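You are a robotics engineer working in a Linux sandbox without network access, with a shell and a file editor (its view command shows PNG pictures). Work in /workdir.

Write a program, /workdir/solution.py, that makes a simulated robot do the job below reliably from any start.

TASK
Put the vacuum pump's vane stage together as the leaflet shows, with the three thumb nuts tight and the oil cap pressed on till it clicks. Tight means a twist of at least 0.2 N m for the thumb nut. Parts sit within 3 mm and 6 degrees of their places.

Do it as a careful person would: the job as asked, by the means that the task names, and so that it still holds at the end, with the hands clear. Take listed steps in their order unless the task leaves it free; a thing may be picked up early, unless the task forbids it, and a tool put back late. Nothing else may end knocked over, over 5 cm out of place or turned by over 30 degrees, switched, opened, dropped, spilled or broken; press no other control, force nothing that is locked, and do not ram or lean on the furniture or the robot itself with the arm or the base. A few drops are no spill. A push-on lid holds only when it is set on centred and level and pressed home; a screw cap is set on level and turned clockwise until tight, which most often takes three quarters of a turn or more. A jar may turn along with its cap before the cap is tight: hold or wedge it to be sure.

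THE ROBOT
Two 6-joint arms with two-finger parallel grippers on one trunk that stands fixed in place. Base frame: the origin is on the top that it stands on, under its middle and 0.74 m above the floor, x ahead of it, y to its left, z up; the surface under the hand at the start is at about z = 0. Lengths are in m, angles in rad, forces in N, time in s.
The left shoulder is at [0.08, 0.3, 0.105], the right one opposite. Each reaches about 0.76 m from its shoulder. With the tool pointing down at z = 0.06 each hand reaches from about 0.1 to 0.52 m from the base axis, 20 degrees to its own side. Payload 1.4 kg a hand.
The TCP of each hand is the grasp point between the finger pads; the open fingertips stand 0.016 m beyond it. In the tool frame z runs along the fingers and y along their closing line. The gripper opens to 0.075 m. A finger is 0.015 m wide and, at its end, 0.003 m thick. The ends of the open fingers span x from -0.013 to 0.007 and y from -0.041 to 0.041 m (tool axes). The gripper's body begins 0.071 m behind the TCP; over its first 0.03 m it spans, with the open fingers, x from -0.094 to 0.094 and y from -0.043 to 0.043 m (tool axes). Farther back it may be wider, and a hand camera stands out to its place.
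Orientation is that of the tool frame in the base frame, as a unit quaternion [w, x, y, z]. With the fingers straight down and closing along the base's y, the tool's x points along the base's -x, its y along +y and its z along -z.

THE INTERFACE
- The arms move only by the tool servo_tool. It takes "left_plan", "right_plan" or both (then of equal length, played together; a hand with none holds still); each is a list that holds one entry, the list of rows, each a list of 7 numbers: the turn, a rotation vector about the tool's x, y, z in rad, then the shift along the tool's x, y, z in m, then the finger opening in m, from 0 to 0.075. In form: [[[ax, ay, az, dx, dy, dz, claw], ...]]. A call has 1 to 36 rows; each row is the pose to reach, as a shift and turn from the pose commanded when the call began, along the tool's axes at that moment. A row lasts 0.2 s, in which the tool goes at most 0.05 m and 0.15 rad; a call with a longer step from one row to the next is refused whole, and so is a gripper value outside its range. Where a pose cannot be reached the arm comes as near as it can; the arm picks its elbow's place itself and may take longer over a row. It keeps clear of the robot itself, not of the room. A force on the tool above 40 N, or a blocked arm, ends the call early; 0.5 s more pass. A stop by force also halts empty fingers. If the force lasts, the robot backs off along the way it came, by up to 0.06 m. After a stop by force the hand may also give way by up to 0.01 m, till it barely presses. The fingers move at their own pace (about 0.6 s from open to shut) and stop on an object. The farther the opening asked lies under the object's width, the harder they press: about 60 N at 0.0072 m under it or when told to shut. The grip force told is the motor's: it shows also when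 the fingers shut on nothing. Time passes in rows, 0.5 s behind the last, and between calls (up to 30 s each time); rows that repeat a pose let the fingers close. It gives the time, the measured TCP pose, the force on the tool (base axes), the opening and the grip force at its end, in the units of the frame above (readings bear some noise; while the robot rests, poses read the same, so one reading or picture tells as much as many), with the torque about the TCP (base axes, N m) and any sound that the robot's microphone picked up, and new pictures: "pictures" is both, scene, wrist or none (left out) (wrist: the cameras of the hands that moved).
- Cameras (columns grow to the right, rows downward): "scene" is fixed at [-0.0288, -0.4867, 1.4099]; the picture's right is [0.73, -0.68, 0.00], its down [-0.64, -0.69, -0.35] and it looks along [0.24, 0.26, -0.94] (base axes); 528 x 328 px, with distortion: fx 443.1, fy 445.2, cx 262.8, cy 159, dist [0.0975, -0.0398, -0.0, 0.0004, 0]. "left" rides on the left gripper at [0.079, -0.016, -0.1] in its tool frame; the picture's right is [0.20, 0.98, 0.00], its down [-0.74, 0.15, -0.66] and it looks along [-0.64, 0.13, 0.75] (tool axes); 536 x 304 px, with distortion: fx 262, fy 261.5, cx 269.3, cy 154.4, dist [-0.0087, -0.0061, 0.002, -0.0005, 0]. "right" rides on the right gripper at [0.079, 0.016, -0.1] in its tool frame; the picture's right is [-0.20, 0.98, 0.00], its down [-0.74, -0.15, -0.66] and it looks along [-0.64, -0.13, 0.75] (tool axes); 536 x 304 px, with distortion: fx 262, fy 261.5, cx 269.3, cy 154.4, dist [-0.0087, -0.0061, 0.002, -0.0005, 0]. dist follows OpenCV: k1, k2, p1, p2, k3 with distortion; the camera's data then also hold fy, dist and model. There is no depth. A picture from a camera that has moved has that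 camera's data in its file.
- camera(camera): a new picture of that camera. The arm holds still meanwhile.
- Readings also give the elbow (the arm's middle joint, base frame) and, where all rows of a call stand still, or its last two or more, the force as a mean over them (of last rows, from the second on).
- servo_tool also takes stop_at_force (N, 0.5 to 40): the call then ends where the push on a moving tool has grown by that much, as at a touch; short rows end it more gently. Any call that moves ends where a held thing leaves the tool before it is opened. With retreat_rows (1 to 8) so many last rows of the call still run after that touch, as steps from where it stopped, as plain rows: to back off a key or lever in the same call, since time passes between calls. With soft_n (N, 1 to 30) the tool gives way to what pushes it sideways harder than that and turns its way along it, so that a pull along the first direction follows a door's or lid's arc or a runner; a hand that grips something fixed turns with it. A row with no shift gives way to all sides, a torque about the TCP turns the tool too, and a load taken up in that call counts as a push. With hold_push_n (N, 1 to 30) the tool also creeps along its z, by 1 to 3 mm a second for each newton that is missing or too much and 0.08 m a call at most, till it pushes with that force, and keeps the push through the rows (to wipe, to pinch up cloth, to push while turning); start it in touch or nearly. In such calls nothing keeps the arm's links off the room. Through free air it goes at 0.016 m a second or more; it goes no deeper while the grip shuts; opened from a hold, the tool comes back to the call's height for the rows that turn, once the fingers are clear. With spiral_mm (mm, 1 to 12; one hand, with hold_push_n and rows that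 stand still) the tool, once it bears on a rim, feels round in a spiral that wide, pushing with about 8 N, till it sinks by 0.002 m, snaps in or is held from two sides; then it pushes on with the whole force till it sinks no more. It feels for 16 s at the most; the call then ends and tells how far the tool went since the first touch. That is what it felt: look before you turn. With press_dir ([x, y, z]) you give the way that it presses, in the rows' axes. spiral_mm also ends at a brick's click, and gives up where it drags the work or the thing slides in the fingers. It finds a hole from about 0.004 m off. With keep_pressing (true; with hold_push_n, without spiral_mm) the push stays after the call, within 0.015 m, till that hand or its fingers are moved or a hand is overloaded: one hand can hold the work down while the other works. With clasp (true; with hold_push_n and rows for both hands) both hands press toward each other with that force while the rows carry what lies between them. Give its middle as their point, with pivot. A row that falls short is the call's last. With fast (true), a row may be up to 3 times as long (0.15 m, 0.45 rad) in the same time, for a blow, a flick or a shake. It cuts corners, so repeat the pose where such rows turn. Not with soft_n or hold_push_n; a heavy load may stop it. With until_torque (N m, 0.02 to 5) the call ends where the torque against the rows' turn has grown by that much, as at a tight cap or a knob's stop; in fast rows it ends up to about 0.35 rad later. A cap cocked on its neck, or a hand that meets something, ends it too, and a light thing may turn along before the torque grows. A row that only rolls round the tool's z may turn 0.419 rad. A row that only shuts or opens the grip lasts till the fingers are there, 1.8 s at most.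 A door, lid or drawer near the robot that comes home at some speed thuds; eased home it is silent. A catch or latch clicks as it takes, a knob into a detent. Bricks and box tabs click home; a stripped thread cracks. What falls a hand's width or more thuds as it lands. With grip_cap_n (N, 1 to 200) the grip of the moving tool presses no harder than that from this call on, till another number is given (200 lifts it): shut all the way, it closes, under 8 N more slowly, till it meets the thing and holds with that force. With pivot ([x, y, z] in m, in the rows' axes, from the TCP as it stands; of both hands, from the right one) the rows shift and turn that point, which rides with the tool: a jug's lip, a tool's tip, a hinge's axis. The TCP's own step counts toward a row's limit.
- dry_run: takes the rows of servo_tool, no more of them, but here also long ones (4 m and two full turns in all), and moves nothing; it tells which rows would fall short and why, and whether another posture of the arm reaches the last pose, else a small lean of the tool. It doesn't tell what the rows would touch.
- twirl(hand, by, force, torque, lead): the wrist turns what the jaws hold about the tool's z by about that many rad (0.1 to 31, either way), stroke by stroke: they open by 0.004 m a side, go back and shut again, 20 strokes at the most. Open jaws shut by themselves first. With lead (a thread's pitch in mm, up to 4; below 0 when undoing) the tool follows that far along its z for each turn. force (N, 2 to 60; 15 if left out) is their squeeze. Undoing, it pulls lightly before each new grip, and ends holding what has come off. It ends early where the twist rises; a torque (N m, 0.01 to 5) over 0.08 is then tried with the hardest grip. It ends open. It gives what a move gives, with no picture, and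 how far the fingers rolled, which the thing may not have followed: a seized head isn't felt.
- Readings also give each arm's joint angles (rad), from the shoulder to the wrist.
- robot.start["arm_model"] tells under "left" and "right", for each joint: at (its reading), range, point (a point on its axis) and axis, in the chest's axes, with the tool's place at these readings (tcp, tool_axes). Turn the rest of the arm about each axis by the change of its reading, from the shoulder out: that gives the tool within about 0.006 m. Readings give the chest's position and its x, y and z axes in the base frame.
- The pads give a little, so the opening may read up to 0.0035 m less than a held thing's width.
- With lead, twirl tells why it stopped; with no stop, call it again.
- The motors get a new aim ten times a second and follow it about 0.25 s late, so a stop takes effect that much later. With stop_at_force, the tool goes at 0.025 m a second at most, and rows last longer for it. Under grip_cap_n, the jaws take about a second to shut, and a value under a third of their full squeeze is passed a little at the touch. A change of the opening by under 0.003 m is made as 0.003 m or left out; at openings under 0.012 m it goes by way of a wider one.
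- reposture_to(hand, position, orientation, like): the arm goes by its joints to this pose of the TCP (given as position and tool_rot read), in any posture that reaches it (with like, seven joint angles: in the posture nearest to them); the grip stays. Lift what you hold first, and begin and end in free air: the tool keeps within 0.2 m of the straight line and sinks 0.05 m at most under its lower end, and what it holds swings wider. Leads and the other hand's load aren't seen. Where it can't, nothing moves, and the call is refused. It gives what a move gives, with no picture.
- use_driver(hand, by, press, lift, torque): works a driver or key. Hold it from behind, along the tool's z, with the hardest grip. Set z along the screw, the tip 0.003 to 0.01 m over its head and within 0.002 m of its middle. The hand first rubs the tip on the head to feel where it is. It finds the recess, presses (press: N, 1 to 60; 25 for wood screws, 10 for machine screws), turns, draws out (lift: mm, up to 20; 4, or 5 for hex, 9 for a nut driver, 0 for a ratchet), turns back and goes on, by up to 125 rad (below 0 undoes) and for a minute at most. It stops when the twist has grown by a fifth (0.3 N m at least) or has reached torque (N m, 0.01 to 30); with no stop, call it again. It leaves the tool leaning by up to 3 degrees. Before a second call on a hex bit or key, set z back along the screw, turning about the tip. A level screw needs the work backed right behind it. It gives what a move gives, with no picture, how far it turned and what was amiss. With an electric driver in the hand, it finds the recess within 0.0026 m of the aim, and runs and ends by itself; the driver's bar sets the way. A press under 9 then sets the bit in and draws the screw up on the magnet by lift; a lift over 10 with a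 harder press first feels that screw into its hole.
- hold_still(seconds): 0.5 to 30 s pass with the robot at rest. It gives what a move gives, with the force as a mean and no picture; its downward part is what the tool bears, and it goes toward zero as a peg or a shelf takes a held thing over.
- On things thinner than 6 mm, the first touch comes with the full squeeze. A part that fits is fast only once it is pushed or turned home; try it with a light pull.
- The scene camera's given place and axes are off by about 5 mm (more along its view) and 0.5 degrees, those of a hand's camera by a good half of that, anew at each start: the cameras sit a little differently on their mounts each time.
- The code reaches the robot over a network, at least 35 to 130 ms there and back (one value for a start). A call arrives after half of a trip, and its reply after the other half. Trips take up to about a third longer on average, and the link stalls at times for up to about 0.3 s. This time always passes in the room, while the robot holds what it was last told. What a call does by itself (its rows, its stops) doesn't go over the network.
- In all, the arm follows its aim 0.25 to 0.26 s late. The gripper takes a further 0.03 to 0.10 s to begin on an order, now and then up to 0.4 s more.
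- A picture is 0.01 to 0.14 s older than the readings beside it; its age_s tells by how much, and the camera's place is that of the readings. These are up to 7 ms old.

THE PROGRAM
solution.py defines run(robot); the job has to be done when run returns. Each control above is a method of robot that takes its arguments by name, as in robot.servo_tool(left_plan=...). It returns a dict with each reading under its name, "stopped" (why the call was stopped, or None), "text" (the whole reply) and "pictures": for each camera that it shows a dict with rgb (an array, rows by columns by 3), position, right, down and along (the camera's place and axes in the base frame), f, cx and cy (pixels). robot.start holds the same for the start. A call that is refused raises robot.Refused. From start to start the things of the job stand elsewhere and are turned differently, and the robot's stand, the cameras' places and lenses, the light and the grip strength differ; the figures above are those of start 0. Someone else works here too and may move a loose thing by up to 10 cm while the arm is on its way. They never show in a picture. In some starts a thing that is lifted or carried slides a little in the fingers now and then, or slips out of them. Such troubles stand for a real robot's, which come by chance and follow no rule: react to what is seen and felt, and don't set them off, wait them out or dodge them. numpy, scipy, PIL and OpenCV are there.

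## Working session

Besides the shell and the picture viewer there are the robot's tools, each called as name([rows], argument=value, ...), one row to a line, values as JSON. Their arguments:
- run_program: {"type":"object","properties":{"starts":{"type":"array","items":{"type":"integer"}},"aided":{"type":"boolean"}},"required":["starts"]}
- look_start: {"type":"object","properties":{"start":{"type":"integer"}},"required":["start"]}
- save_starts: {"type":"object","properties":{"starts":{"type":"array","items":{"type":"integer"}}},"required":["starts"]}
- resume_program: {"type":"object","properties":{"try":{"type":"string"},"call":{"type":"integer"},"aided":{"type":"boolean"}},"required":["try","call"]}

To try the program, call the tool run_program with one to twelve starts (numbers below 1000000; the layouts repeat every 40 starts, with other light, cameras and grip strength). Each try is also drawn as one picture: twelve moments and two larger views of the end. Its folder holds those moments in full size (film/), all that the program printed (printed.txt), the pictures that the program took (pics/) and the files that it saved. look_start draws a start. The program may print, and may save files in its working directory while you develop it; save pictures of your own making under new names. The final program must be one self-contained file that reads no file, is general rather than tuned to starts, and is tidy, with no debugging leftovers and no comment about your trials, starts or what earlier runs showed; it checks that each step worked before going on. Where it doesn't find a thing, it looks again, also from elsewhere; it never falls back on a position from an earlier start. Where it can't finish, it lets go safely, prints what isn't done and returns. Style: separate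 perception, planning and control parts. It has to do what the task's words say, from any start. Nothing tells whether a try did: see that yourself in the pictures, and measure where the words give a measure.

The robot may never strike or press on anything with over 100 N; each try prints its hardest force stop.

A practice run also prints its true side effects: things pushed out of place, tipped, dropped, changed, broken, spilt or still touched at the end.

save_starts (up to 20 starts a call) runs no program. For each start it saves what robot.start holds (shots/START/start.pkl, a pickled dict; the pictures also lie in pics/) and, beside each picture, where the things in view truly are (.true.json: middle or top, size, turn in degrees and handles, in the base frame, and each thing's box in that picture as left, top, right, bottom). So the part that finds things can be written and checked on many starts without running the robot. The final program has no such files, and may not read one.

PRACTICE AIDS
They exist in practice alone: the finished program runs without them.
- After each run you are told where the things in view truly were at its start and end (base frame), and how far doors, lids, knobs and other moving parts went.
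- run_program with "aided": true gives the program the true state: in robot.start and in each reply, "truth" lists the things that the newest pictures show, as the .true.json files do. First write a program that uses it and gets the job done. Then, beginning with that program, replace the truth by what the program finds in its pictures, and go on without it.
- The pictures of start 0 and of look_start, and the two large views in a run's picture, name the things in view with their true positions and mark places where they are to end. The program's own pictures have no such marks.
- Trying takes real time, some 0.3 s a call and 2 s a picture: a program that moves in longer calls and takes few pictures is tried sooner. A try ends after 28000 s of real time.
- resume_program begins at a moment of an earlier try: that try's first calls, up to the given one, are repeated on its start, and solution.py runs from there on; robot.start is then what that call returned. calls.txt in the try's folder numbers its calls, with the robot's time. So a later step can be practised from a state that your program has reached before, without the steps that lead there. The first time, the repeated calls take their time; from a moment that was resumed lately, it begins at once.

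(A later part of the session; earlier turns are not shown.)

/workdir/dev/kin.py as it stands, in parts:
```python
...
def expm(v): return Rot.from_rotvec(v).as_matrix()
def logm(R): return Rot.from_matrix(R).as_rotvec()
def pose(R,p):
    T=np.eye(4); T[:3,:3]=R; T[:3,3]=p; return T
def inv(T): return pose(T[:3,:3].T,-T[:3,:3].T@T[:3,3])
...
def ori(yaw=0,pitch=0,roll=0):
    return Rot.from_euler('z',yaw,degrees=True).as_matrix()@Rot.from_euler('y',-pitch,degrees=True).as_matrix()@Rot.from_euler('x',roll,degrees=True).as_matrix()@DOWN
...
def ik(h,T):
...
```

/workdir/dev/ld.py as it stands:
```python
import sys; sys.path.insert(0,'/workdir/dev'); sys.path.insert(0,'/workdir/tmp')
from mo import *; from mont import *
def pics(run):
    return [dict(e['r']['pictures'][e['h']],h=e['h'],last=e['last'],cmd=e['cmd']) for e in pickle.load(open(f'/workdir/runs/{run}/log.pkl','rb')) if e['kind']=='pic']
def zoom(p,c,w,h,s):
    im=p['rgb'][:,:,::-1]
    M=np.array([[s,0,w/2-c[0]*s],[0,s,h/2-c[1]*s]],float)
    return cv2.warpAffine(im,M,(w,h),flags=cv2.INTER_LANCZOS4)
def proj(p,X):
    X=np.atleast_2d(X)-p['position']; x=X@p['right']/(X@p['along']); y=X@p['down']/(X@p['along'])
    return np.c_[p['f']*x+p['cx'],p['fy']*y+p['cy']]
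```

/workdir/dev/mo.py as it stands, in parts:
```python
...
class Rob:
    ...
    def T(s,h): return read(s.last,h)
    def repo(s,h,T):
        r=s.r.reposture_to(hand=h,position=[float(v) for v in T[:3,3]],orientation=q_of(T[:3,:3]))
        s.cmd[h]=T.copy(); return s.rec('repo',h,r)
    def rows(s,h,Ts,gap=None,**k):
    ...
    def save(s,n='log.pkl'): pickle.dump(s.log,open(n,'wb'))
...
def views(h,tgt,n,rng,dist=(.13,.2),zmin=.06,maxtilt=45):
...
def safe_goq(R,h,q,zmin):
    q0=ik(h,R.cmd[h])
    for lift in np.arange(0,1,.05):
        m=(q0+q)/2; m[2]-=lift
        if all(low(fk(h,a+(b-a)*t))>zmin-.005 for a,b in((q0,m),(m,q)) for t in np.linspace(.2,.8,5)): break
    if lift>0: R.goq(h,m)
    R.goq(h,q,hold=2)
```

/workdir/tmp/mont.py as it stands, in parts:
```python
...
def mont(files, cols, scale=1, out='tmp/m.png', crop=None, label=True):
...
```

```bash
cd /workdir; cat > dev/edge.py <<'E'
from kin import *
import cv2
from scipy.ndimage import map_coordinates
class Shape:
    """mm in, metres stored"""
    def __init__(s): s.curves=[]; s.cyls=[]; s.boxes=[]
    def seg(s,a,b,tag=''): s.curves.append(('seg',np.r_[a,b]*1e-3,tag))
    def circ(s,x,y,z,r,tag=''): s.curves.append(('circ',np.r_[x,y,z,r]*1e-3,tag))
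    def cyl(s,x,y,r,z0,z1,rin=0,tag='',top=True,bot=True):
        s.cyls.append(np.r_[x,y,r,rin,z0,z1]*1e-3)
        if top: s.circ(x,y,z1,r,tag)
        if bot: s.circ(x,y,z0,r,tag)
        for sg in(-1,1): s.curves.append(('sil',np.r_[np.r_[x,y,r,z0,z1]*1e-3,sg],tag))
    def box(s,x0,x1,y0,y1,z0,z1,tag='',bot=True,top=True,vert=True):
        s.boxes.append(np.r_[x0,y0,z0,x1,y1,z1]*1e-3); c=[(x0,y0),(x1,y0),(x1,y1),(x0,y1)]
        for a,b in zip(c,c[1:]+c[:1]):
            if top: s.seg((*a,z1),(*b,z1),tag)
            if bot: s.seg((*a,z0),(*b,z0),tag)
            if vert: s.seg((*a,z0),(*a,z1),tag)
    def counts(s,step):
        out=[]
        for k,p,_ in s.curves:
            L=np.linalg.norm(p[3:]-p[:3]) if k=='seg' else 2*np.pi*p[3] if k=='circ' else p[4]-p[3]
            out.append(max(1,int(abs(L)/step)))
        return out
    def sample(s,eye,counts):
        P=[];D=[];I=[]
        for i,((k,p,_),n) in enumerate(zip(s.curves,counts)):
            t=(np.arange(n)+.5)/n
            if k=='circ':
                c,sn=np.cos(2*np.pi*t),np.sin(2*np.pi*t); P.append(p[:3]+p[3]*np.c_[c,sn,0*t]); D.append(np.c_[-sn,c,0*t])
            else:
                if k=='seg': a,b=p[:3],p[3:]
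                else:
                    v=eye[:2]-p[:2]; an=np.arctan2(v[1],v[0])+p[5]*np.arccos(min(1,p[2]/np.hypot(*v)))
                    xy=p[:2]+p[2]*np.array([np.cos(an),np.sin(an)]); a,b=np.r_[xy,p[3]],np.r_[xy,p[4]]
                P.append(a+t[:,None]*(b-a)); D.append(np.tile((b-a)/np.linalg.norm(b-a),(n,1)))
            I.append(np.full(n,i))
        return np.concatenate(P),np.concatenate(D),np.concatenate(I)
    def hides(s,P,eye,e=2e-4):
        d=eye-P; d=np.where(abs(d)<1e-9,1e-9,d); hid=np.zeros(len(P),bool)
        for b in s.boxes:
            t0=(b[:3]+e-P)/d; t1=(b[3:]-e-P)/d
            hid|=np.maximum(np.minimum(t0,t1).max(1),0)<np.minimum(np.maximum(t0,t1).min(1),1)
        for x,y,r,rin,z0,z1 in s.cyls:
            ta,tb=(z0+e-P[:,2])/d[:,2],(z1-e-P[:,2])/d[:,2]
            lo=np.maximum(np.minimum(ta,tb),0); hi=np.minimum(np.maximum(ta,tb),1)
            o=P[:,:2]-[x,y]; A=(d[:,:2]**2).sum(1); B=(o*d[:,:2]).sum(1); C=(o*o).sum(1)
            f=lambda t:A*t*t+2*B*t+C
            hid|=(lo<hi)&(f(np.clip(-B/A,lo,hi))<(r-e)**2)&(np.maximum(f(lo),f(hi))>(rin+e)**2*(rin>0))
        return hid
class Pic:
    def __init__(s,p):
        s.p=p; s.rgb=p['rgb']; R=np.c_[p['right'],p['down'],p['along']]; u,_,vt=np.linalg.svd(R); s.T=pose(u@vt,p['position'])
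        f=s.rgb.astype(np.float32); r,g,b=f[...,0],f[...,1],f[...,2]
        L=cv2.GaussianBlur((r+g+b)/3,(0,0),.6); c1=cv2.GaussianBlur(r-g,(0,0),.9); c2=cv2.GaussianBlur((r+g)/2-b,(0,0),.9)
        s.ch=np.dstack([L,1.3*c1,.8*c2]); s.H,s.W=L.shape; s.mask=np.zeros(L.shape,bool)
    def proj(s,Y):
        p=s.p; x,y=Y[:,0]/Y[:,2],Y[:,1]/Y[:,2]; k1,k2,p1,p2,_=p['dist']; r2=x*x+y*y; k=1+k1*r2+k2*r2*r2
        return np.c_[p['f']*(x*k+2*p1*x*y+p2*(r2+2*x*x))+p['cx'],p['fy']*(y*k+p1*(r2+2*y*y)+2*p2*x*y)+p['cy']]
    def free(s,uv,m=2):
        ok=(uv[:,0]>m)&(uv[:,0]<s.W-1-m)&(uv[:,1]>m)&(uv[:,1]<s.H-1-m)
        i=np.clip(np.round(uv).astype(int),0,[s.W-1,s.H-1]); return ok&~s.mask[i[:,1],i[:,0]]
    def profile(s,uv,n,R):
        o=np.arange(-R-1,R+1.01,.5); t=np.c_[-n[:,1],n[:,0]]; acc=0
        for a in(-1,0,1):
            g=(uv+a*t)[:,None]+o[None,:,None]*n[:,None]
            acc=acc+cv2.remap(s.ch,g[...,0].astype(np.float32),g[...,1].astype(np.float32),cv2.INTER_CUBIC,borderMode=cv2.BORDER_REPLICATE)
        return o[1:-1],np.linalg.norm(acc[:,2:]-acc[:,:-2],axis=2)/3
    def find(s,uv,n,R):
        o,g=s.profile(uv,n,R); a,b,c=g[:,:-2],g[:,1:-1],g[:,2:]; o=o[1:-1]
        sc=np.where((b>=a)&(b>c)&(b>2.5),np.sqrt(b)*np.exp(-.5*(o/(.7*R))**2),0); k=sc.argmax(1); i=np.arange(len(k))
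        a,b,c=a[i,k],b[i,k],c[i,k]
        return o[k]+.25*(a-c)/np.minimum(a-2*b+c,-1e-6),np.where(sc[i,k]>0,b,0)
def tf(T,P): return P@T[:3,:3].T+T[:3,3]
def edges(pic,shape,C,counts):
    """C: part in camera"""
    eye=inv(C)[:3,3]; P,D,I=shape.sample(eye,counts); Y=tf(C,P); vis=(Y[:,2]>.02)&~shape.hides(P,eye)
    Y[:,2]=np.maximum(Y[:,2],.02)
    uv=pic.proj(Y); t=pic.proj(Y+1e-4*D@C[:3,:3].T)-uv; n=np.c_[t[:,1],-t[:,0]]/np.maximum(np.linalg.norm(t,axis=1),1e-9)[:,None]
    return uv,n,vis&pic.free(uv),I
def draw(pic,uvs,c=None,s=3,w=None,h=None):
    if c is None: c=(pic.W/2,pic.H/2); w,h=int(pic.W*s),int(pic.H*s)
    M=np.array([[s,0,w/2-c[0]*s],[0,s,h/2-c[1]*s]],float)
    im=cv2.warpAffine(pic.rgb[:,:,::-1],M,(w,h),flags=cv2.INTER_LANCZOS4)
    for uv,col in zip(uvs,[(0,0,255),(0,255,0),(255,0,0),(0,255,255)]*9):
        for u in uv@M[:,:2].T+M[:,2]:
            if abs(u).max()<1e4: cv2.circle(im,(int(u[0]*4),int(u[1]*4)),3,col,-1,cv2.LINE_AA,2)
    return im[::-1,::-1].copy()
def bump(T,d): return pose(expm(d[:3])@T[:3,:3],T[:3,3]+d[3:])
def coarse(pic,shape,C,R=30,rolls=(-4,-2,0,2,4)):
    cn=shape.counts(.004); best=None
    gx=cv2.Sobel(pic.ch,-1,1,0)/8; gy=cv2.Sobel(pic.ch,-1,0,1)/8
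    G=[]
    for k in range(8):
        a=k*np.pi/8; g=np.linalg.norm(gx*np.cos(a)+gy*np.sin(a),axis=2); g2=np.linalg.norm(-gx*np.sin(a)+gy*np.cos(a),axis=2)
        g=np.clip(g-g2,0,None); g=g/(g+4); g[pic.mask]=.1
        G.append(np.pad(cv2.GaussianBlur(cv2.dilate(g.astype(np.float32),np.ones((3,3))),(0,0),1),R,constant_values=.1))
    v=C[:3,3]/np.linalg.norm(C[:3,3])
    for ro in rolls:
        C1=pose(expm(v*np.radians(ro)),[0,0,0])@C; uv,n,vis,_=edges(pic,shape,C1,cn); acc=0
        for (u,w),a in zip(np.round(uv[vis]).astype(int),np.round(np.arctan2(n[vis,1],n[vis,0])/np.pi*8).astype(int)%8): acc=acc+G[a][w:w+2*R+1,u:u+2*R+1]
        acc/=vis.sum(); k=np.unravel_index(acc.argmax(),acc.shape)
        if best is None or acc[k]>best[0]: best=(acc[k],C1,k[1]-R,k[0]-R)
    _,C1,du,dv=best; w=v/v[2]+[du/262,dv/262,0]; w/=np.linalg.norm(w)
    return pose(expm(np.cross(v,w)),[0,0,0])@C1
def fitgeom(build,G,free,views,Rs=(5,3,2,1.5,1.5),prior=(.05,.01),gp=3,step=.0015):
    """views: list of [pic,C]"""
    G=dict(G); G0=dict(G); cn=build(G).counts(step); nf=len(free); C0=[v[1].copy() for v in views]
    for R in Rs:
        sh=build(G); shs=[build({**G,k:G[k]+.01}) for k in free]; n=nf+6*len(views); H=np.zeros((n,n)); g=np.zeros(n); res=[]
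        for vi,(pic,C) in enumerate(views):
            uv,nr,vis,I=edges(pic,sh,C,cn); eye=inv(C)[:3,3]; P=sh.sample(eye,cn)[0][vis]; uv,nr=uv[vis],nr[vis]
            off,st=pic.find(uv,nr,R); J=np.zeros((len(uv),n))
            for k,s2 in enumerate(shs): J[:,k]=((pic.proj(tf(C,s2.sample(eye,cn)[0][vis]))-uv)*nr).sum(1)/.01
            for k in range(6): J[:,nf+6*vi+k]=((pic.proj(tf(bump(C,np.eye(6)[k]*1e-6),P))-uv)*nr).sum(1)/1e-6
            w=st/(st+6)/(1+(off/(.25*R))**2)/.5**2/3; H+=J.T@(J*w[:,None]); g+=J.T@(w*off); res.append(np.c_[off,st,I[vis]])
            pw=np.r_[[prior[0]]*3,[prior[1]]*3]**-2.; sl=slice(nf+6*vi,nf+6*vi+6); H[sl,sl]+=np.diag(pw)
            g[sl]+=pw*np.r_[logm(C0[vi][:3,:3]@C[:3,:3].T),C0[vi][:3,3]-C[:3,3]]
        H[:nf,:nf]+=np.eye(nf)/gp**2; g[:nf]+=np.array([G0[k]-G[k] for k in free])/gp**2
        d=np.linalg.solve(H,g)
        for k,name in enumerate(free): G[name]+=d[k]
        for vi,v in enumerate(views): v[1]=bump(v[1],d[nf+6*vi:][:6])
    sd=np.sqrt(np.diag(np.linalg.inv(H)))
    r=np.concatenate(res); print('inl',((abs(r[:,0])<.6)&(r[:,1]>0)).mean().round(2),' '.join(f'{k}={G[k]:.2f}({sd[i]:.2f})' for i,k in enumerate(free)))
    return G
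def show(views,sh,s,w,h,out,cols,at=(0,0,0),step=.0015):
    from mont import mont
    ims=[]
    for pic,C in views:
        uv,n,vis,_=edges(pic,sh,C,sh.counts(step)); ims.append(draw(pic,[uv[vis]],pic.proj(tf(C,np.array([at],float)))[0],s,w,h))
    mont(ims,cols,1,out)
def crude_mask(pic,h):
    m=np.zeros((304,536),np.uint8)
    for poly in ([[200,200],[185,195],[52,70],[90,0],[170,0]],[[330,175],[345,175],[460,30],[460,0],[315,0]],[[80,0],[460,0],[460,40],[80,45]]):
        p=np.array(poly); p=np.c_[535-p[:,0],303-p[:,1]] if h=='right' else np.c_[p[:,0]+3,303-p[:,1]]
        cv2.fillPoly(m,[p.astype(np.int32)],1)
    pic.mask=cv2.dilate(m,np.ones((7,7)))>0
E
cat > tmp/gb.py <<'E'
import sys; sys.path.insert(0,'dev')
from ld import *; from edge import *
P=pics('006_start2')
G=dict(x0=-60,x1=60,y0=-64,y1=64,t=10,H=47,fx0=-67,fx1=72,fy0=-86,fy1=86,ft=5,s0x=47,s0y=0,s1x=-22,s1y=39,s2x=-21,s2y=-41,sr=4,sh=53,h1x=26,h1y=41,h2x=27,h2y=-40,hr=4.2,hR=6,hc=1.5,a=5,ah=26,inset=3)
def build(g):
    g=type('G',(),g); s=Shape()
    s.box(g.x0,g.x1,g.y0,g.y1,-g.t,0)
    s.box(g.x0+g.inset,g.x1-g.inset,g.y0+g.inset,g.y1-g.inset,-g.H+g.ft,-g.t,top=False)
    s.box(g.fx0,g.fx1,g.fy0,g.fy1,-g.H,-g.H+g.ft)
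    for x,y in((g.s0x,g.s0y),(g.s1x,g.s1y),(g.s2x,g.s2y)): s.cyl(x,y,g.sr,0,g.sh)
    for x,y in((g.h1x,g.h1y),(g.h2x,g.h2y)): s.circ(x,y,0,g.hR); s.circ(x,y,0,g.hr)
    s.box(-g.a,g.a,-g.a,g.a,0,g.ah)
    return s
W=pose(expm([0,0,.035]),[.302,.007,.047]); views=[]
for p in P[:12]+P[27:39]:
    pic=Pic(p); crude_mask(pic,p['h']); views.append([pic,coarse(pic,build(G),inv(pic.T)@W)])
G=fitgeom(build,G,[],views,Rs=(8,5))
free=[k for k in G if k not in('hc','sh')]
for i in range(2): G=fitgeom(build,G,free,views,Rs=(6,4,3,2,1.5))
show([views[i] for i in (0,2,4,8,15,19)],build(G),2.6,640,560,'tmp/a.png',3,at=(0,0,-.005))
pickle.dump((G,[v[1] for v in views]),open('tmp/gb.pkl','wb'))
E
time python3 tmp/gb.py
```

```text
inl 0.23 
inl 0.56 x0=-59.58(0.15) x1=63.99(0.15) y0=-63.92(0.16) y1=64.50(0.16) t=8.45(0.22) H=43.95(0.18) fx0=-63.93(0.16) fx1=71.41(0.17) fy0=-89.06(0.21) fy1=88.20(0.21) ft=0.01(0.11) s0x=49.69(0.13) s0y=0.01(0.06) s1x=-21.12(0.08) s1y=41.32(0.12) s2x=-21.15(0.08) s2y=-41.42(0.12) sr=3.71(0.02) h1x=26.86(0.10) h1y=41.22(0.12) h2x=26.89(0.10) h2y=-41.47(0.12) hr=4.69(0.05) hR=4.77(0.04) a=4.66(0.03) ah=25.76(0.16) inset=3.73(0.11)
inl 0.71 x0=-59.35(0.13) x1=65.59(0.14) y0=-63.60(0.14) y1=64.41(0.15) t=9.62(0.26) H=45.46(0.14) fx0=-63.34(0.14) fx1=69.95(0.15) fy0=-90.12(0.19) fy1=89.97(0.20) ft=-0.00(0.09) s0x=51.00(0.12) s0y=0.00(0.06) s1x=-21.07(0.07) s1y=41.78(0.11) s2x=-21.25(0.07) s2y=-41.78(0.11) sr=3.80(0.02) h1x=27.16(0.09) h1y=41.52(0.12) h2x=27.24(0.09) h2y=-41.75(0.12) hr=4.72(0.05) hR=4.72(0.04) a=4.70(0.03) ah=25.56(0.14) inset=2.73(0.10)
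real	0m12.651s
user	0m21.736s
sys	0m0.438s
```

View /workdir/tmp/a.png

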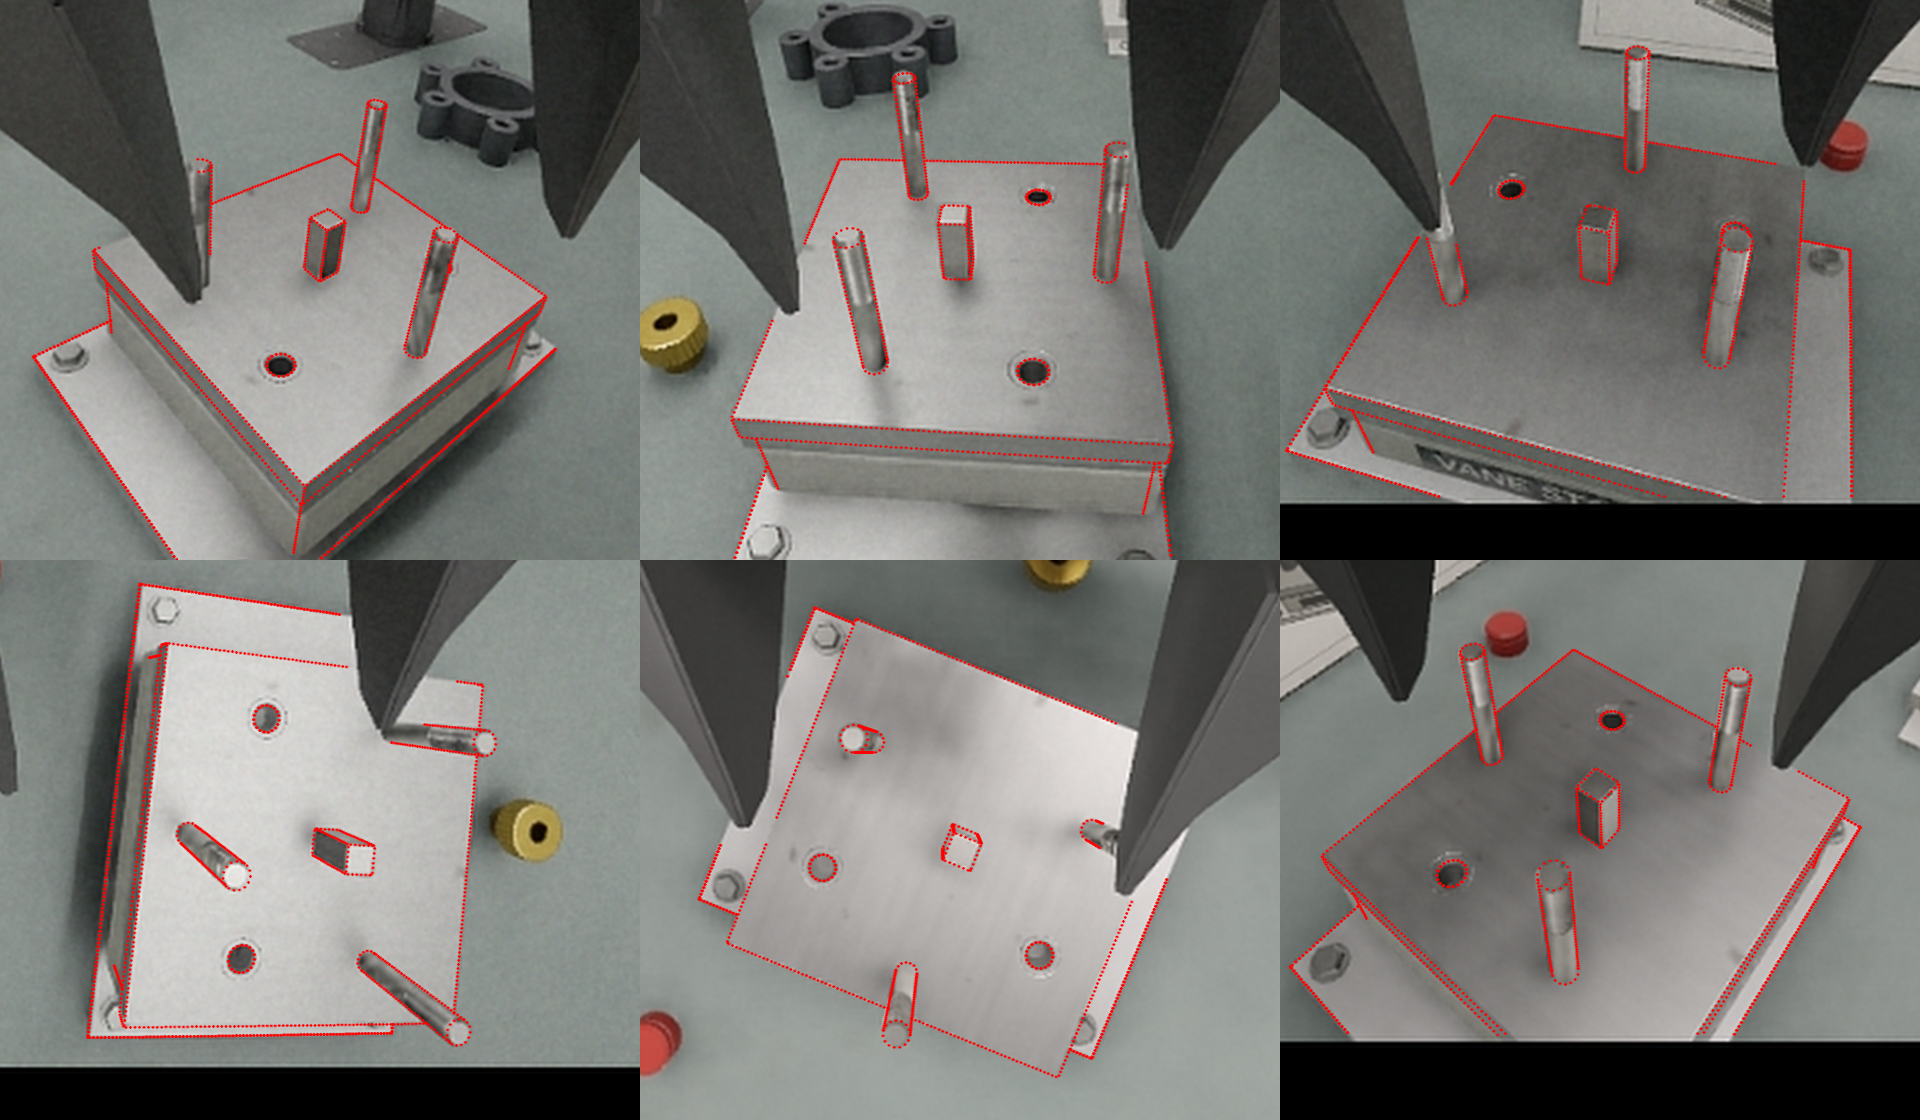

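```bash
cd /workdir; cat > tmp/gb2.py <<'E'
import sys; sys.path.insert(0,'dev')
from ld import *; from edge import *
P=pics('006_start2'); _,Cs=pickle.load(open('tmp/gb.pkl','rb'))
def pol(a,r=48): return r*np.cos(np.radians(a)),r*np.sin(np.radians(a))
G=dict(px=62.5,py=64,pc=0,t=12,H=50,fx=66.6,fy=90,fz=45,sr=3.9,sh=53,hr=4.7,a=4.7,ah=25.6,e=3,bx=60,by=61)
def build(g):
    g=type('G',(),g); s=Shape()
    s.box(g.pc-g.px,g.pc+g.px,-g.py,g.py,-g.t,0)
    s.box(g.pc-g.bx,g.pc+g.bx,-g.by,g.by,-g.fz,-g.t,top=False)
    s.box(g.pc-g.fx,g.pc+g.fx,-g.fy,g.fy,-g.H,-g.fz)
    for a in(0,120,240): s.cyl(*pol(a),g.sr,0,g.sh)
    for a in(60,-60): s.circ(*pol(a),0,g.hr)
    s.box(-g.e-g.a,-g.e+g.a,-g.a,g.a,0,g.ah)
    return s
views=[]
for p,C in zip(P[:12]+P[27:39],Cs):
    pic=Pic(p); crude_mask(pic,p['h']); views.append([pic,C@pose(np.eye(3),[.003,0,0])])
for i in range(2): G=fitgeom(build,G,list(G),views,Rs=(3,2,2,1.5,1.5))
pickle.dump((G,[v[1] for v in views]),open('tmp/gb2.pkl','wb'))
for pic,C in views:
    W=pic.T@C; print(pic.p['h'],(W[:3,3]*1000).round(1),np.degrees(logm(W[:3,:3])).round(2))
show([views[i] for i in (0,2)],build(G),3,640,600,'tmp/a1.png',3,at=(0,0,-.02),step=.004)
def part(idx,G,build,xy,yaws,free,out,s,at=.015,Rs=(6,4,3,2,2,1.5,1.5)):
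    views=[]
    for i in idx:
        pic=Pic(P[i]); crude_mask(pic,P[i]['h']); views.append([pic,coarse(pic,build(G),inv(pic.T)@pose(expm([0,0,np.radians(yaws)]),[*xy,0]),rolls=(-6,-3,0,3,6))])
    G=fitgeom(build,G,[],views,Rs=(6,4))
    for i in range(2): G=fitgeom(build,G,free,views,Rs=Rs if i==0 else (2,1.5,1.5),gp=2)
    show(views[:3],build(G),s,420,400,out,3,at=(0,0,at),step=.003)
    for pic,C in views:
        W=pic.T@C; print('  ',(W[:3,3]*1000).round(1),np.degrees(logm(W[:3,:3])).round(1),end='')
    print()
    return G
if __name__=='__main__':
    def ring(g):
        g=type('G',(),g); s=Shape(); s.cyl(0,0,g.R,0,28,rin=g.r); s.circ(0,0,28,g.r); s.circ(0,0,0,g.r)
        for a in(0,60,120,-60,-120): s.cyl(*pol(a),g.rl,0,28); s.circ(*pol(a),28,g.rc); s.circ(*pol(a),28-g.c,g.rh)
        return s
    for y in (164+90,):
        part(range(44,49),dict(R=37.5,r=29.5,rl=9.4,rc=5.8,rh=4.4,c=1.3),ring,(.207,.23),y,['R','r','rl','rc','rh','c'],'tmp/a2.png',2.6)
    def cover(g):
        g=type('G',(),g); s=Shape(); s.cyl(0,0,g.R,0,g.t); s.cyl(g.e,0,g.rb,g.t,g.hb); s.cyl(g.e,0,g.rn,g.hb,g.hn)
        for a in(0,120,-120): s.cyl(*pol(a),g.rl,0,g.t); s.circ(*pol(a),g.t,g.rh)
        return s
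    G=dict(R=38,t=6,rb=12,hb=20,rn=5,hn=31,rl=10,rh=4.5,e=0)
    part([14,15,16,12,13],G,cover,(.31,-.408),86+90,list(G),'tmp/a3.png',2.6)
    mont(['tmp/a2.png','tmp/a3.png','tmp/a1.png'],1,1,'tmp/a.png',label=False)
E
time python3 tmp/gb2.py
```

```text
inl 0.78 px=62.10(0.03) py=63.28(0.03) pc=0.17(0.03) t=15.61(0.11) H=45.30(0.10) fx=66.13(0.05) fy=89.49(0.05) fz=45.23(0.10) sr=3.91(0.01) sh=52.04(0.10) hr=4.86(0.04) a=4.72(0.02) ah=25.00(0.13) e=3.02(0.04) bx=60.75(0.08) by=61.82(0.06)
inl 0.8 px=62.03(0.03) py=63.25(0.03) pc=0.22(0.03) t=15.64(0.10) H=45.24(0.10) fx=66.11(0.05) fy=89.47(0.05) fz=45.24(0.10) sr=3.92(0.01) sh=52.00(0.10) hr=4.87(0.04) a=4.71(0.02) ah=24.99(0.13) e=3.01(0.04) bx=60.74(0.13) by=61.98(0.13)
right [299.   10.4  47. ] [ 0.04 -1.9   2.67]
right [302.2   8.7  49.6] [-1.09 -0.74  2.04]
right [303.6  11.4  48.1] [ 0.3  -1.52  2.05]
right [306.5   7.5  46.9] [-0.19 -1.18  2.08]
right [307.5   7.2  49.5] [ 0.29 -1.3   2.32]
right [297.7   3.9  41.2] [ 0.52 -1.95  1.64]
right [306.2   3.7  48.8] [ 0.26 -1.42  2.45]
right [302.3   3.4  43.9] [ 0.69 -2.1   1.9 ]
right [295.7   2.5  41.5] [ 0.64 -2.24  1.64]
right [297.3   1.   42. ] [ 0.58 -1.85  2.36]
right [301.8   7.1  54.5] [ 1.25 -0.75  2.02]
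right [302.9   2.   46.3] [ 0.71 -1.77  2.21]
left [293.  -11.8  49.1] [-3.31 -0.99  4.64]
left [300.4 -11.2  54.2] [-2.77 -0.79  5.15]
left [294.6 -13.3  50.9] [-5.11 -0.73  4.59]
left [291.5  -7.5  46. ] [-5.93 -0.86  3.59]
left [297.5 -12.8  51.1] [-2.81 -0.6   5.29]
left [294.8 -11.4  49.6] [-4.68  1.01  3.05]
left [300.2 -13.9  53.3] [-3.05 -0.17  5.15]
left [297.7 -14.   50.3] [-2.85 -0.29  4.92]
left [304.6 -10.9  53.3] [-3.12 -0.51  5.29]
left [303.8  -8.7  51.4] [-2.09 -0.31  4.94]
left [299.1  -1.9  49.2] [-3.55 -3.67  4.91]
left [301.4 -10.6  50.9] [-3.45 -0.76  4.89]
inl 0.32 
inl 0.67 R=38.74(0.04) r=30.90(0.04) rl=10.33(0.03) rc=4.96(0.05) rh=4.40(2.00) c=1.30(2.00)
inl 0.71 R=38.81(0.04) r=30.96(0.04) rl=10.37(0.03) rc=5.11(0.05) rh=4.40(2.00) c=1.30(2.00)
   [207.5 235.   -1.5] [   0.3   -1.6 -101.4]   [203.9 233.3  -6.6] [   0.9   -1.9 -100.9]   [212.7 231.7  -2.6] [   0.3   -2.5 -100.5]   [210.9 240.2  -6.2] [   1.2    0.4 -100.7]   [214.4 235.1  -1.5] [   0.6   -3.4 -101.2]
inl 0.4 
inl 0.92 R=39.03(0.04) t=0.04(0.09) rb=13.32(0.07) hb=14.85(0.17) rn=5.99(0.06) hn=22.73(0.22) rl=11.05(0.03) rh=4.50(2.00) e=0.09(0.09)
inl 0.93 R=39.03(0.04) t=0.00(0.09) rb=13.22(0.06) hb=14.72(0.15) rn=6.02(0.06) hn=22.48(0.20) rl=11.05(0.03) rh=4.50(2.00) e=0.06(0.08)
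   [ 315.3 -412.5   -0.9] [ -0.4   1.2 178.5]   [ 319.9 -416.2    3.1] [ -0.2   2.6 178.7]   [ 314.1 -410.     0.9] [ -0.6   1.6 178.5]   [ 325.9 -408.9    3.7] [ -0.6   2.1 178.9]   [ 325.6 -413.3    2.8] [  0.    2.4 178.7]
real	0m9.560s
user	0m16.393s
sys	0m0.282s
```

View /workdir/tmp/a.png

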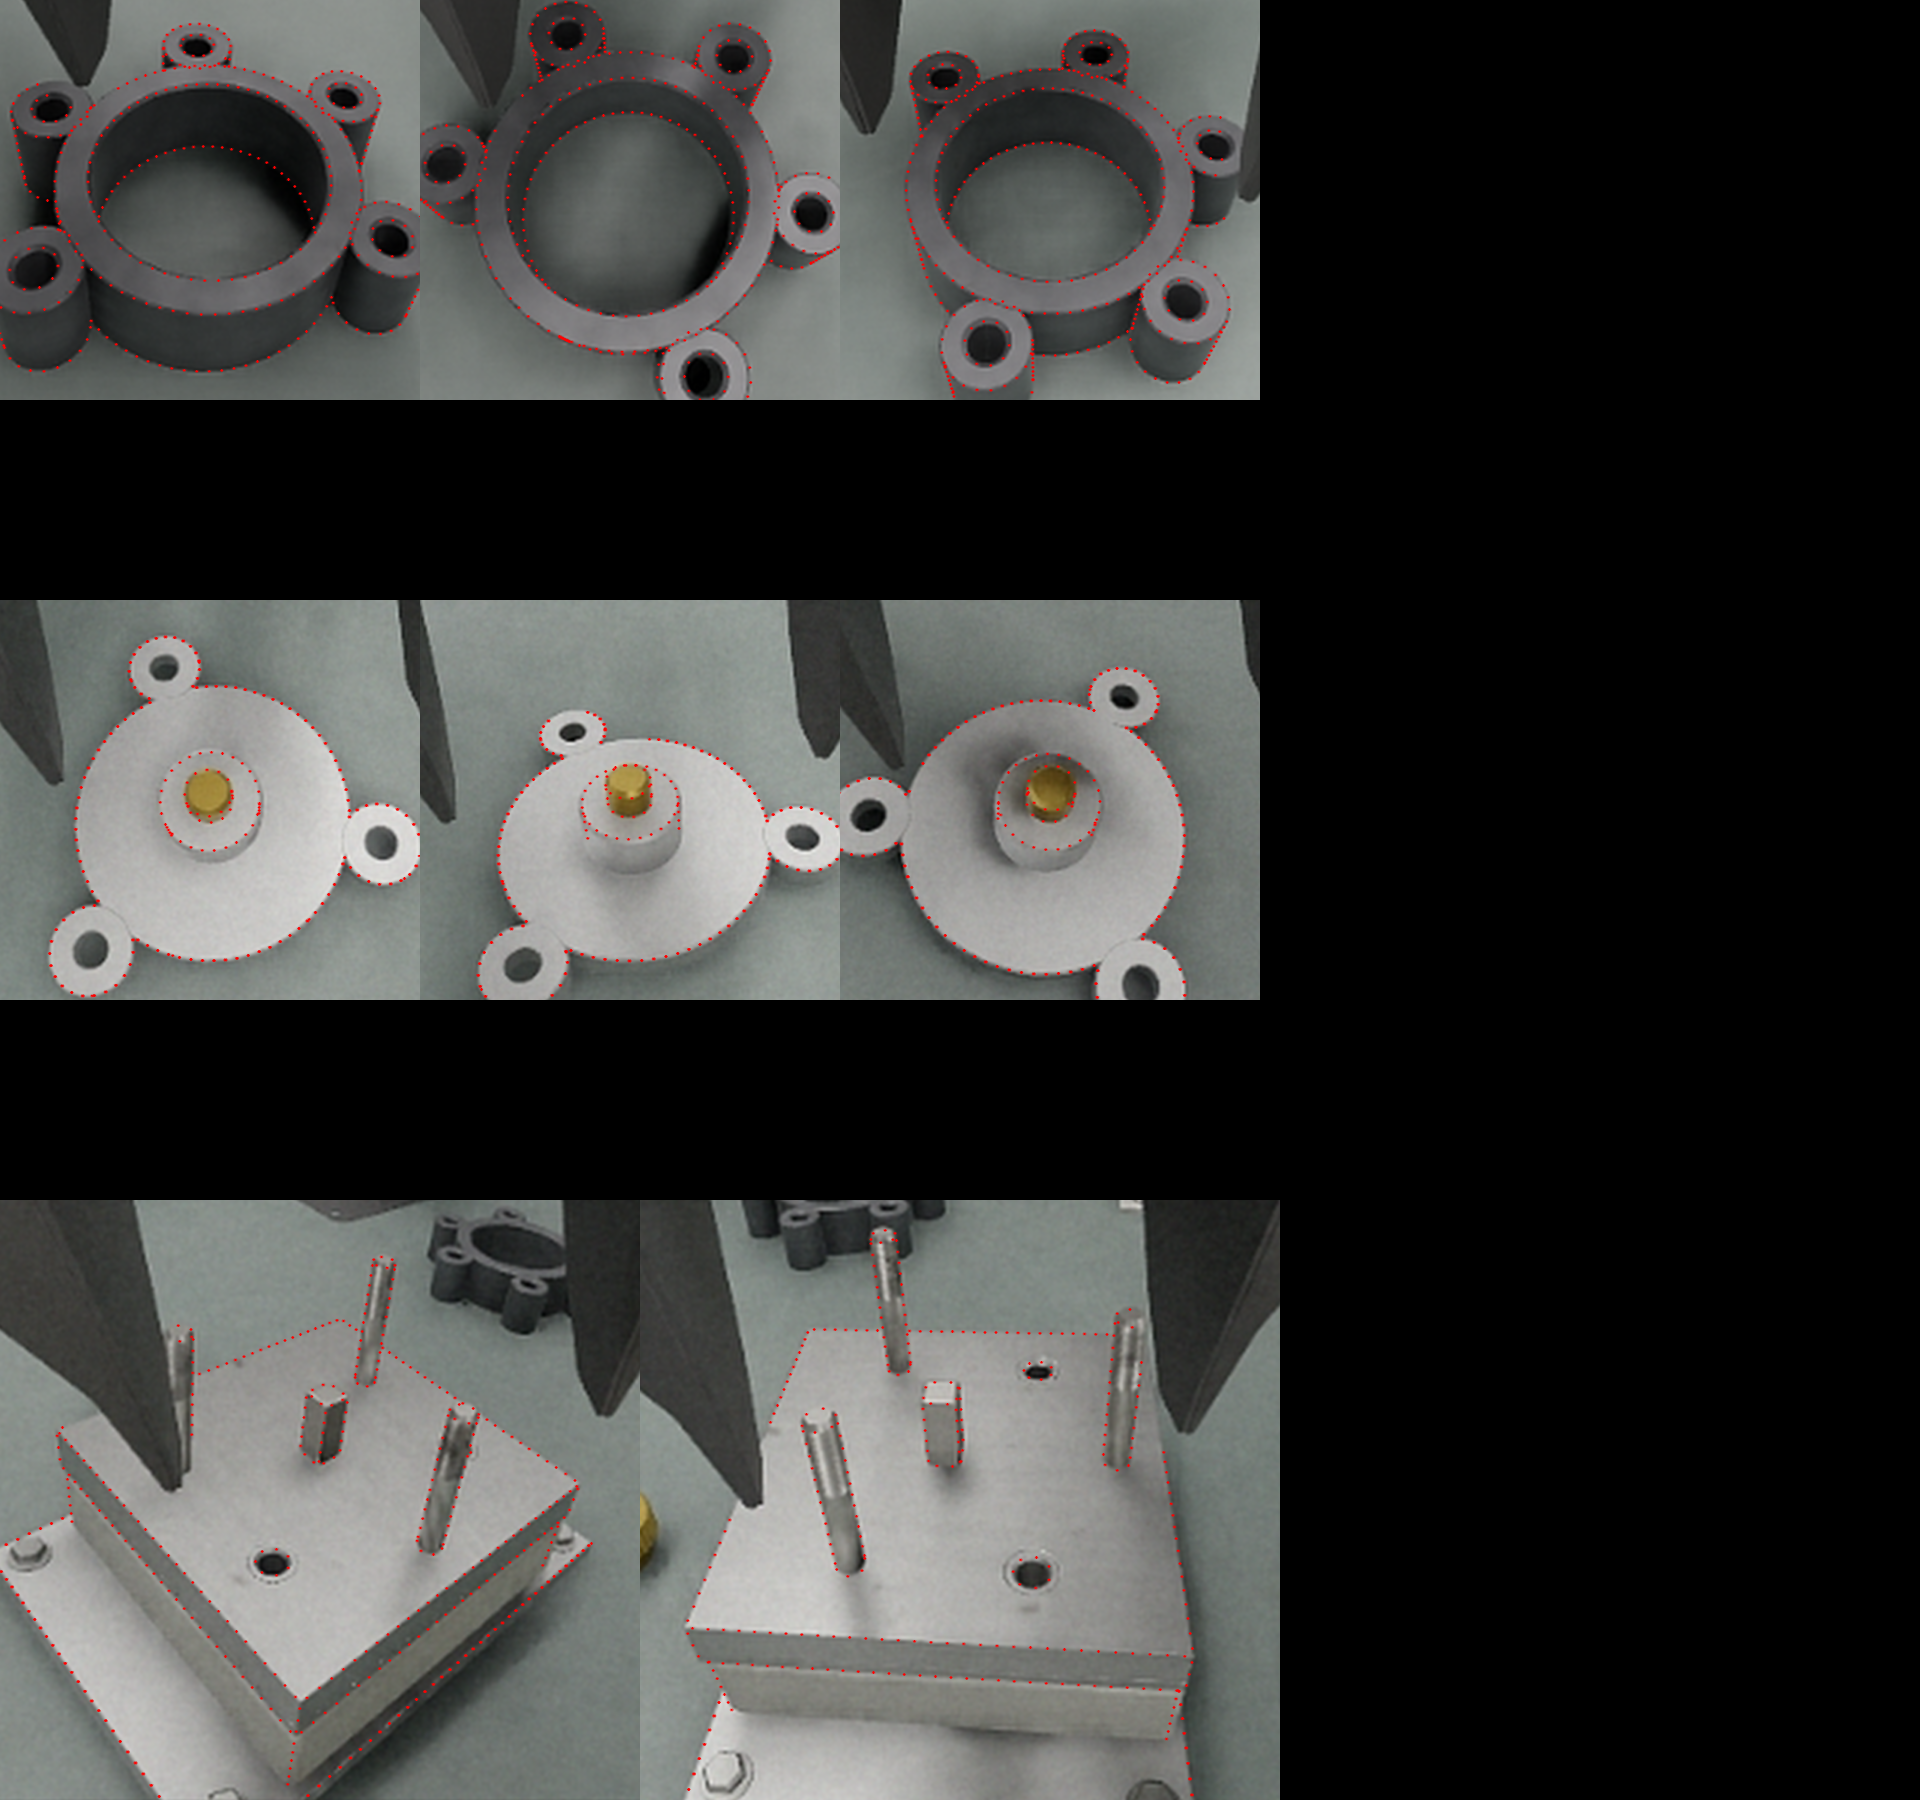

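```bash
cd /workdir; cat > solution.py <<'E'
import sys,time; sys.path.insert(0,'/workdir/dev')
from mo import *
def run(robot):
    R=Rob(robot); rng=np.random.default_rng(1); t0=time.time()
    for h,s in (('right',-1),('left',1)):
        R.repo(h,pose(ori(0),[.36,.3*s,.13])); home=ik(h,R.cmd[h])
        safe_goq(R,h,ik(h,pose(ori(s*75,-5,0),[.17,.6*s,.08])),.06)
        for g in (.075,.06,.045,.03,.015,.006,0):
            R.rows(h,[R.cmd[h]]*5,gap=g); R.pic(h); print(g,R.last[h+'_finger_gap'],R.last[h+'_grip_force'])
        R.gap[h]=.075
        safe_goq(R,h,home,.06)
        tg=[[.43,-.085,.008]] if s<0 else [[.174,.453,.015]]
        for t in tg:
            for q,T in [v for v in views(h,t,9,rng,dist=(.15,.19),zmin=.058) if v[0][1]>-.3][:5]:
                safe_goq(R,h,q,.11 if s<0 else .06); R.pic(h)
            safe_goq(R,h,home,.11)
    R.save()
E
sed -i 's/tg=\[\[.43,-.085,.008\]\]/tg=[]/' solution.py
```

```text
(no output)
```

run_program(starts=[2], aided=true)

```text
start 2: the program ran to its end; ended at 57 s after 46 calls; force stops 0; side effects: none; picture: runs/007_start2/film.png
truly, at the start (base frame, m): dowel pin middle [0.38, 0.332, 0.021], turned -90.0 degrees; dowel pin middle [0.38, 0.288, 0.021], turned -90.0 degrees; slotted rotor middle [0.174, 0.453, 0.014], turned -105.0 degrees; stator ring middle [0.207, 0.23, 0.014], turned 164.0 degrees; vane middle [0.23, -0.183, 0.018], turned 0.0 degrees; vane middle [0.23, -0.221, 0.018], turned 0.0 degrees; vane middle [0.23, -0.259, 0.018], turned 0.0 degrees; vane middle [0.23, -0.297, 0.018], turned 0.0 degrees; end cover middle [0.31, -0.408, 0.016], turned 86.0 degrees; thumb nut middle [0.077, -0.081, 0.011], turned -102.0 degrees; thumb nut middle [0.183, -0.004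, 0.011], turned 142.0 degrees; thumb nut middle [0.283, -0.17, 0.011], turned -129.0 degrees; oil cap middle [0.43, -0.085, 0.008], turned 7.0 degrees; leaflet middle [0.59, -0.14, 0.133], turned -88.0 degrees; oil can middle [0.66, 0.5, 0.093], turned -75.0 degrees; parts bin middle [0.62, -0.58, 0.063], turned -92.0 degrees
truly, at the end (base frame, m): slotted rotor middle [0.174, 0.453, 0.014], turned -105.0 degrees; stator ring middle [0.207, 0.23, 0.014], turned 164.0 degrees; vane middle [0.23, -0.183, 0.018], turned 0.0 degrees; vane middle [0.23, -0.221, 0.018], turned 0.0 degrees; vane middle [0.23, -0.259, 0.018], turned 0.0 degrees; vane middle [0.23, -0.297, 0.018], turned 0.0 degrees; end cover middle [0.31, -0.408, 0.016], turned 86.0 degrees; thumb nut middle [0.077, -0.081, 0.011], turned -102.0 degrees; thumb nut middle [0.183, -0.004, 0.011], turned 142.0 degrees; thumb nut middle [0.283, -0.17, 0.011], turned -129.0 degrees; oil cap middle [0.43, -0.085, 0.008], turned 7.0 degrees; leaflet middle [0.59, -0.14, 0.133], turned -88.0 degrees; oil can middle [0.66, 0.5, 0.093], turned -75.0 degrees; parts bin middle [0.62, -0.58, 0.063], turned -92.0 degrees
0.075 0.0749 0.1
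0.06 0.0601 0.0
0.045 0.045 0.0
0.03 0.0299 0.1
0.015 0.0151 0.0
0.006 0.0061 0.1
0 0.0 44.0
0.075 0.0749 0.0
0.06 0.0601 0.1
0.045 0.045 0.2
0.03 0.0299 0.1
0.015 0.0151 0.0
0.006 0.0061 0.3
0 0.0 44.1
```

```bash
cd /workdir; python3 - <<'E'
import sys; sys.path.insert(0,'dev')
from ld import *
P=pics('007_start2')
ims=[]
for i in (0,2,4,6,7,11):
    im=cv2.resize(P[i]['rgb'][:,:,::-1],None,fx=1.75,fy=1.75,interpolation=cv2.INTER_LANCZOS4)
    im=(255*(im/255.)**.6).astype(np.uint8); ims.append(im[140:])
mont(ims,2,1,'tmp/a.png')
E
```

```text
(no output)
```

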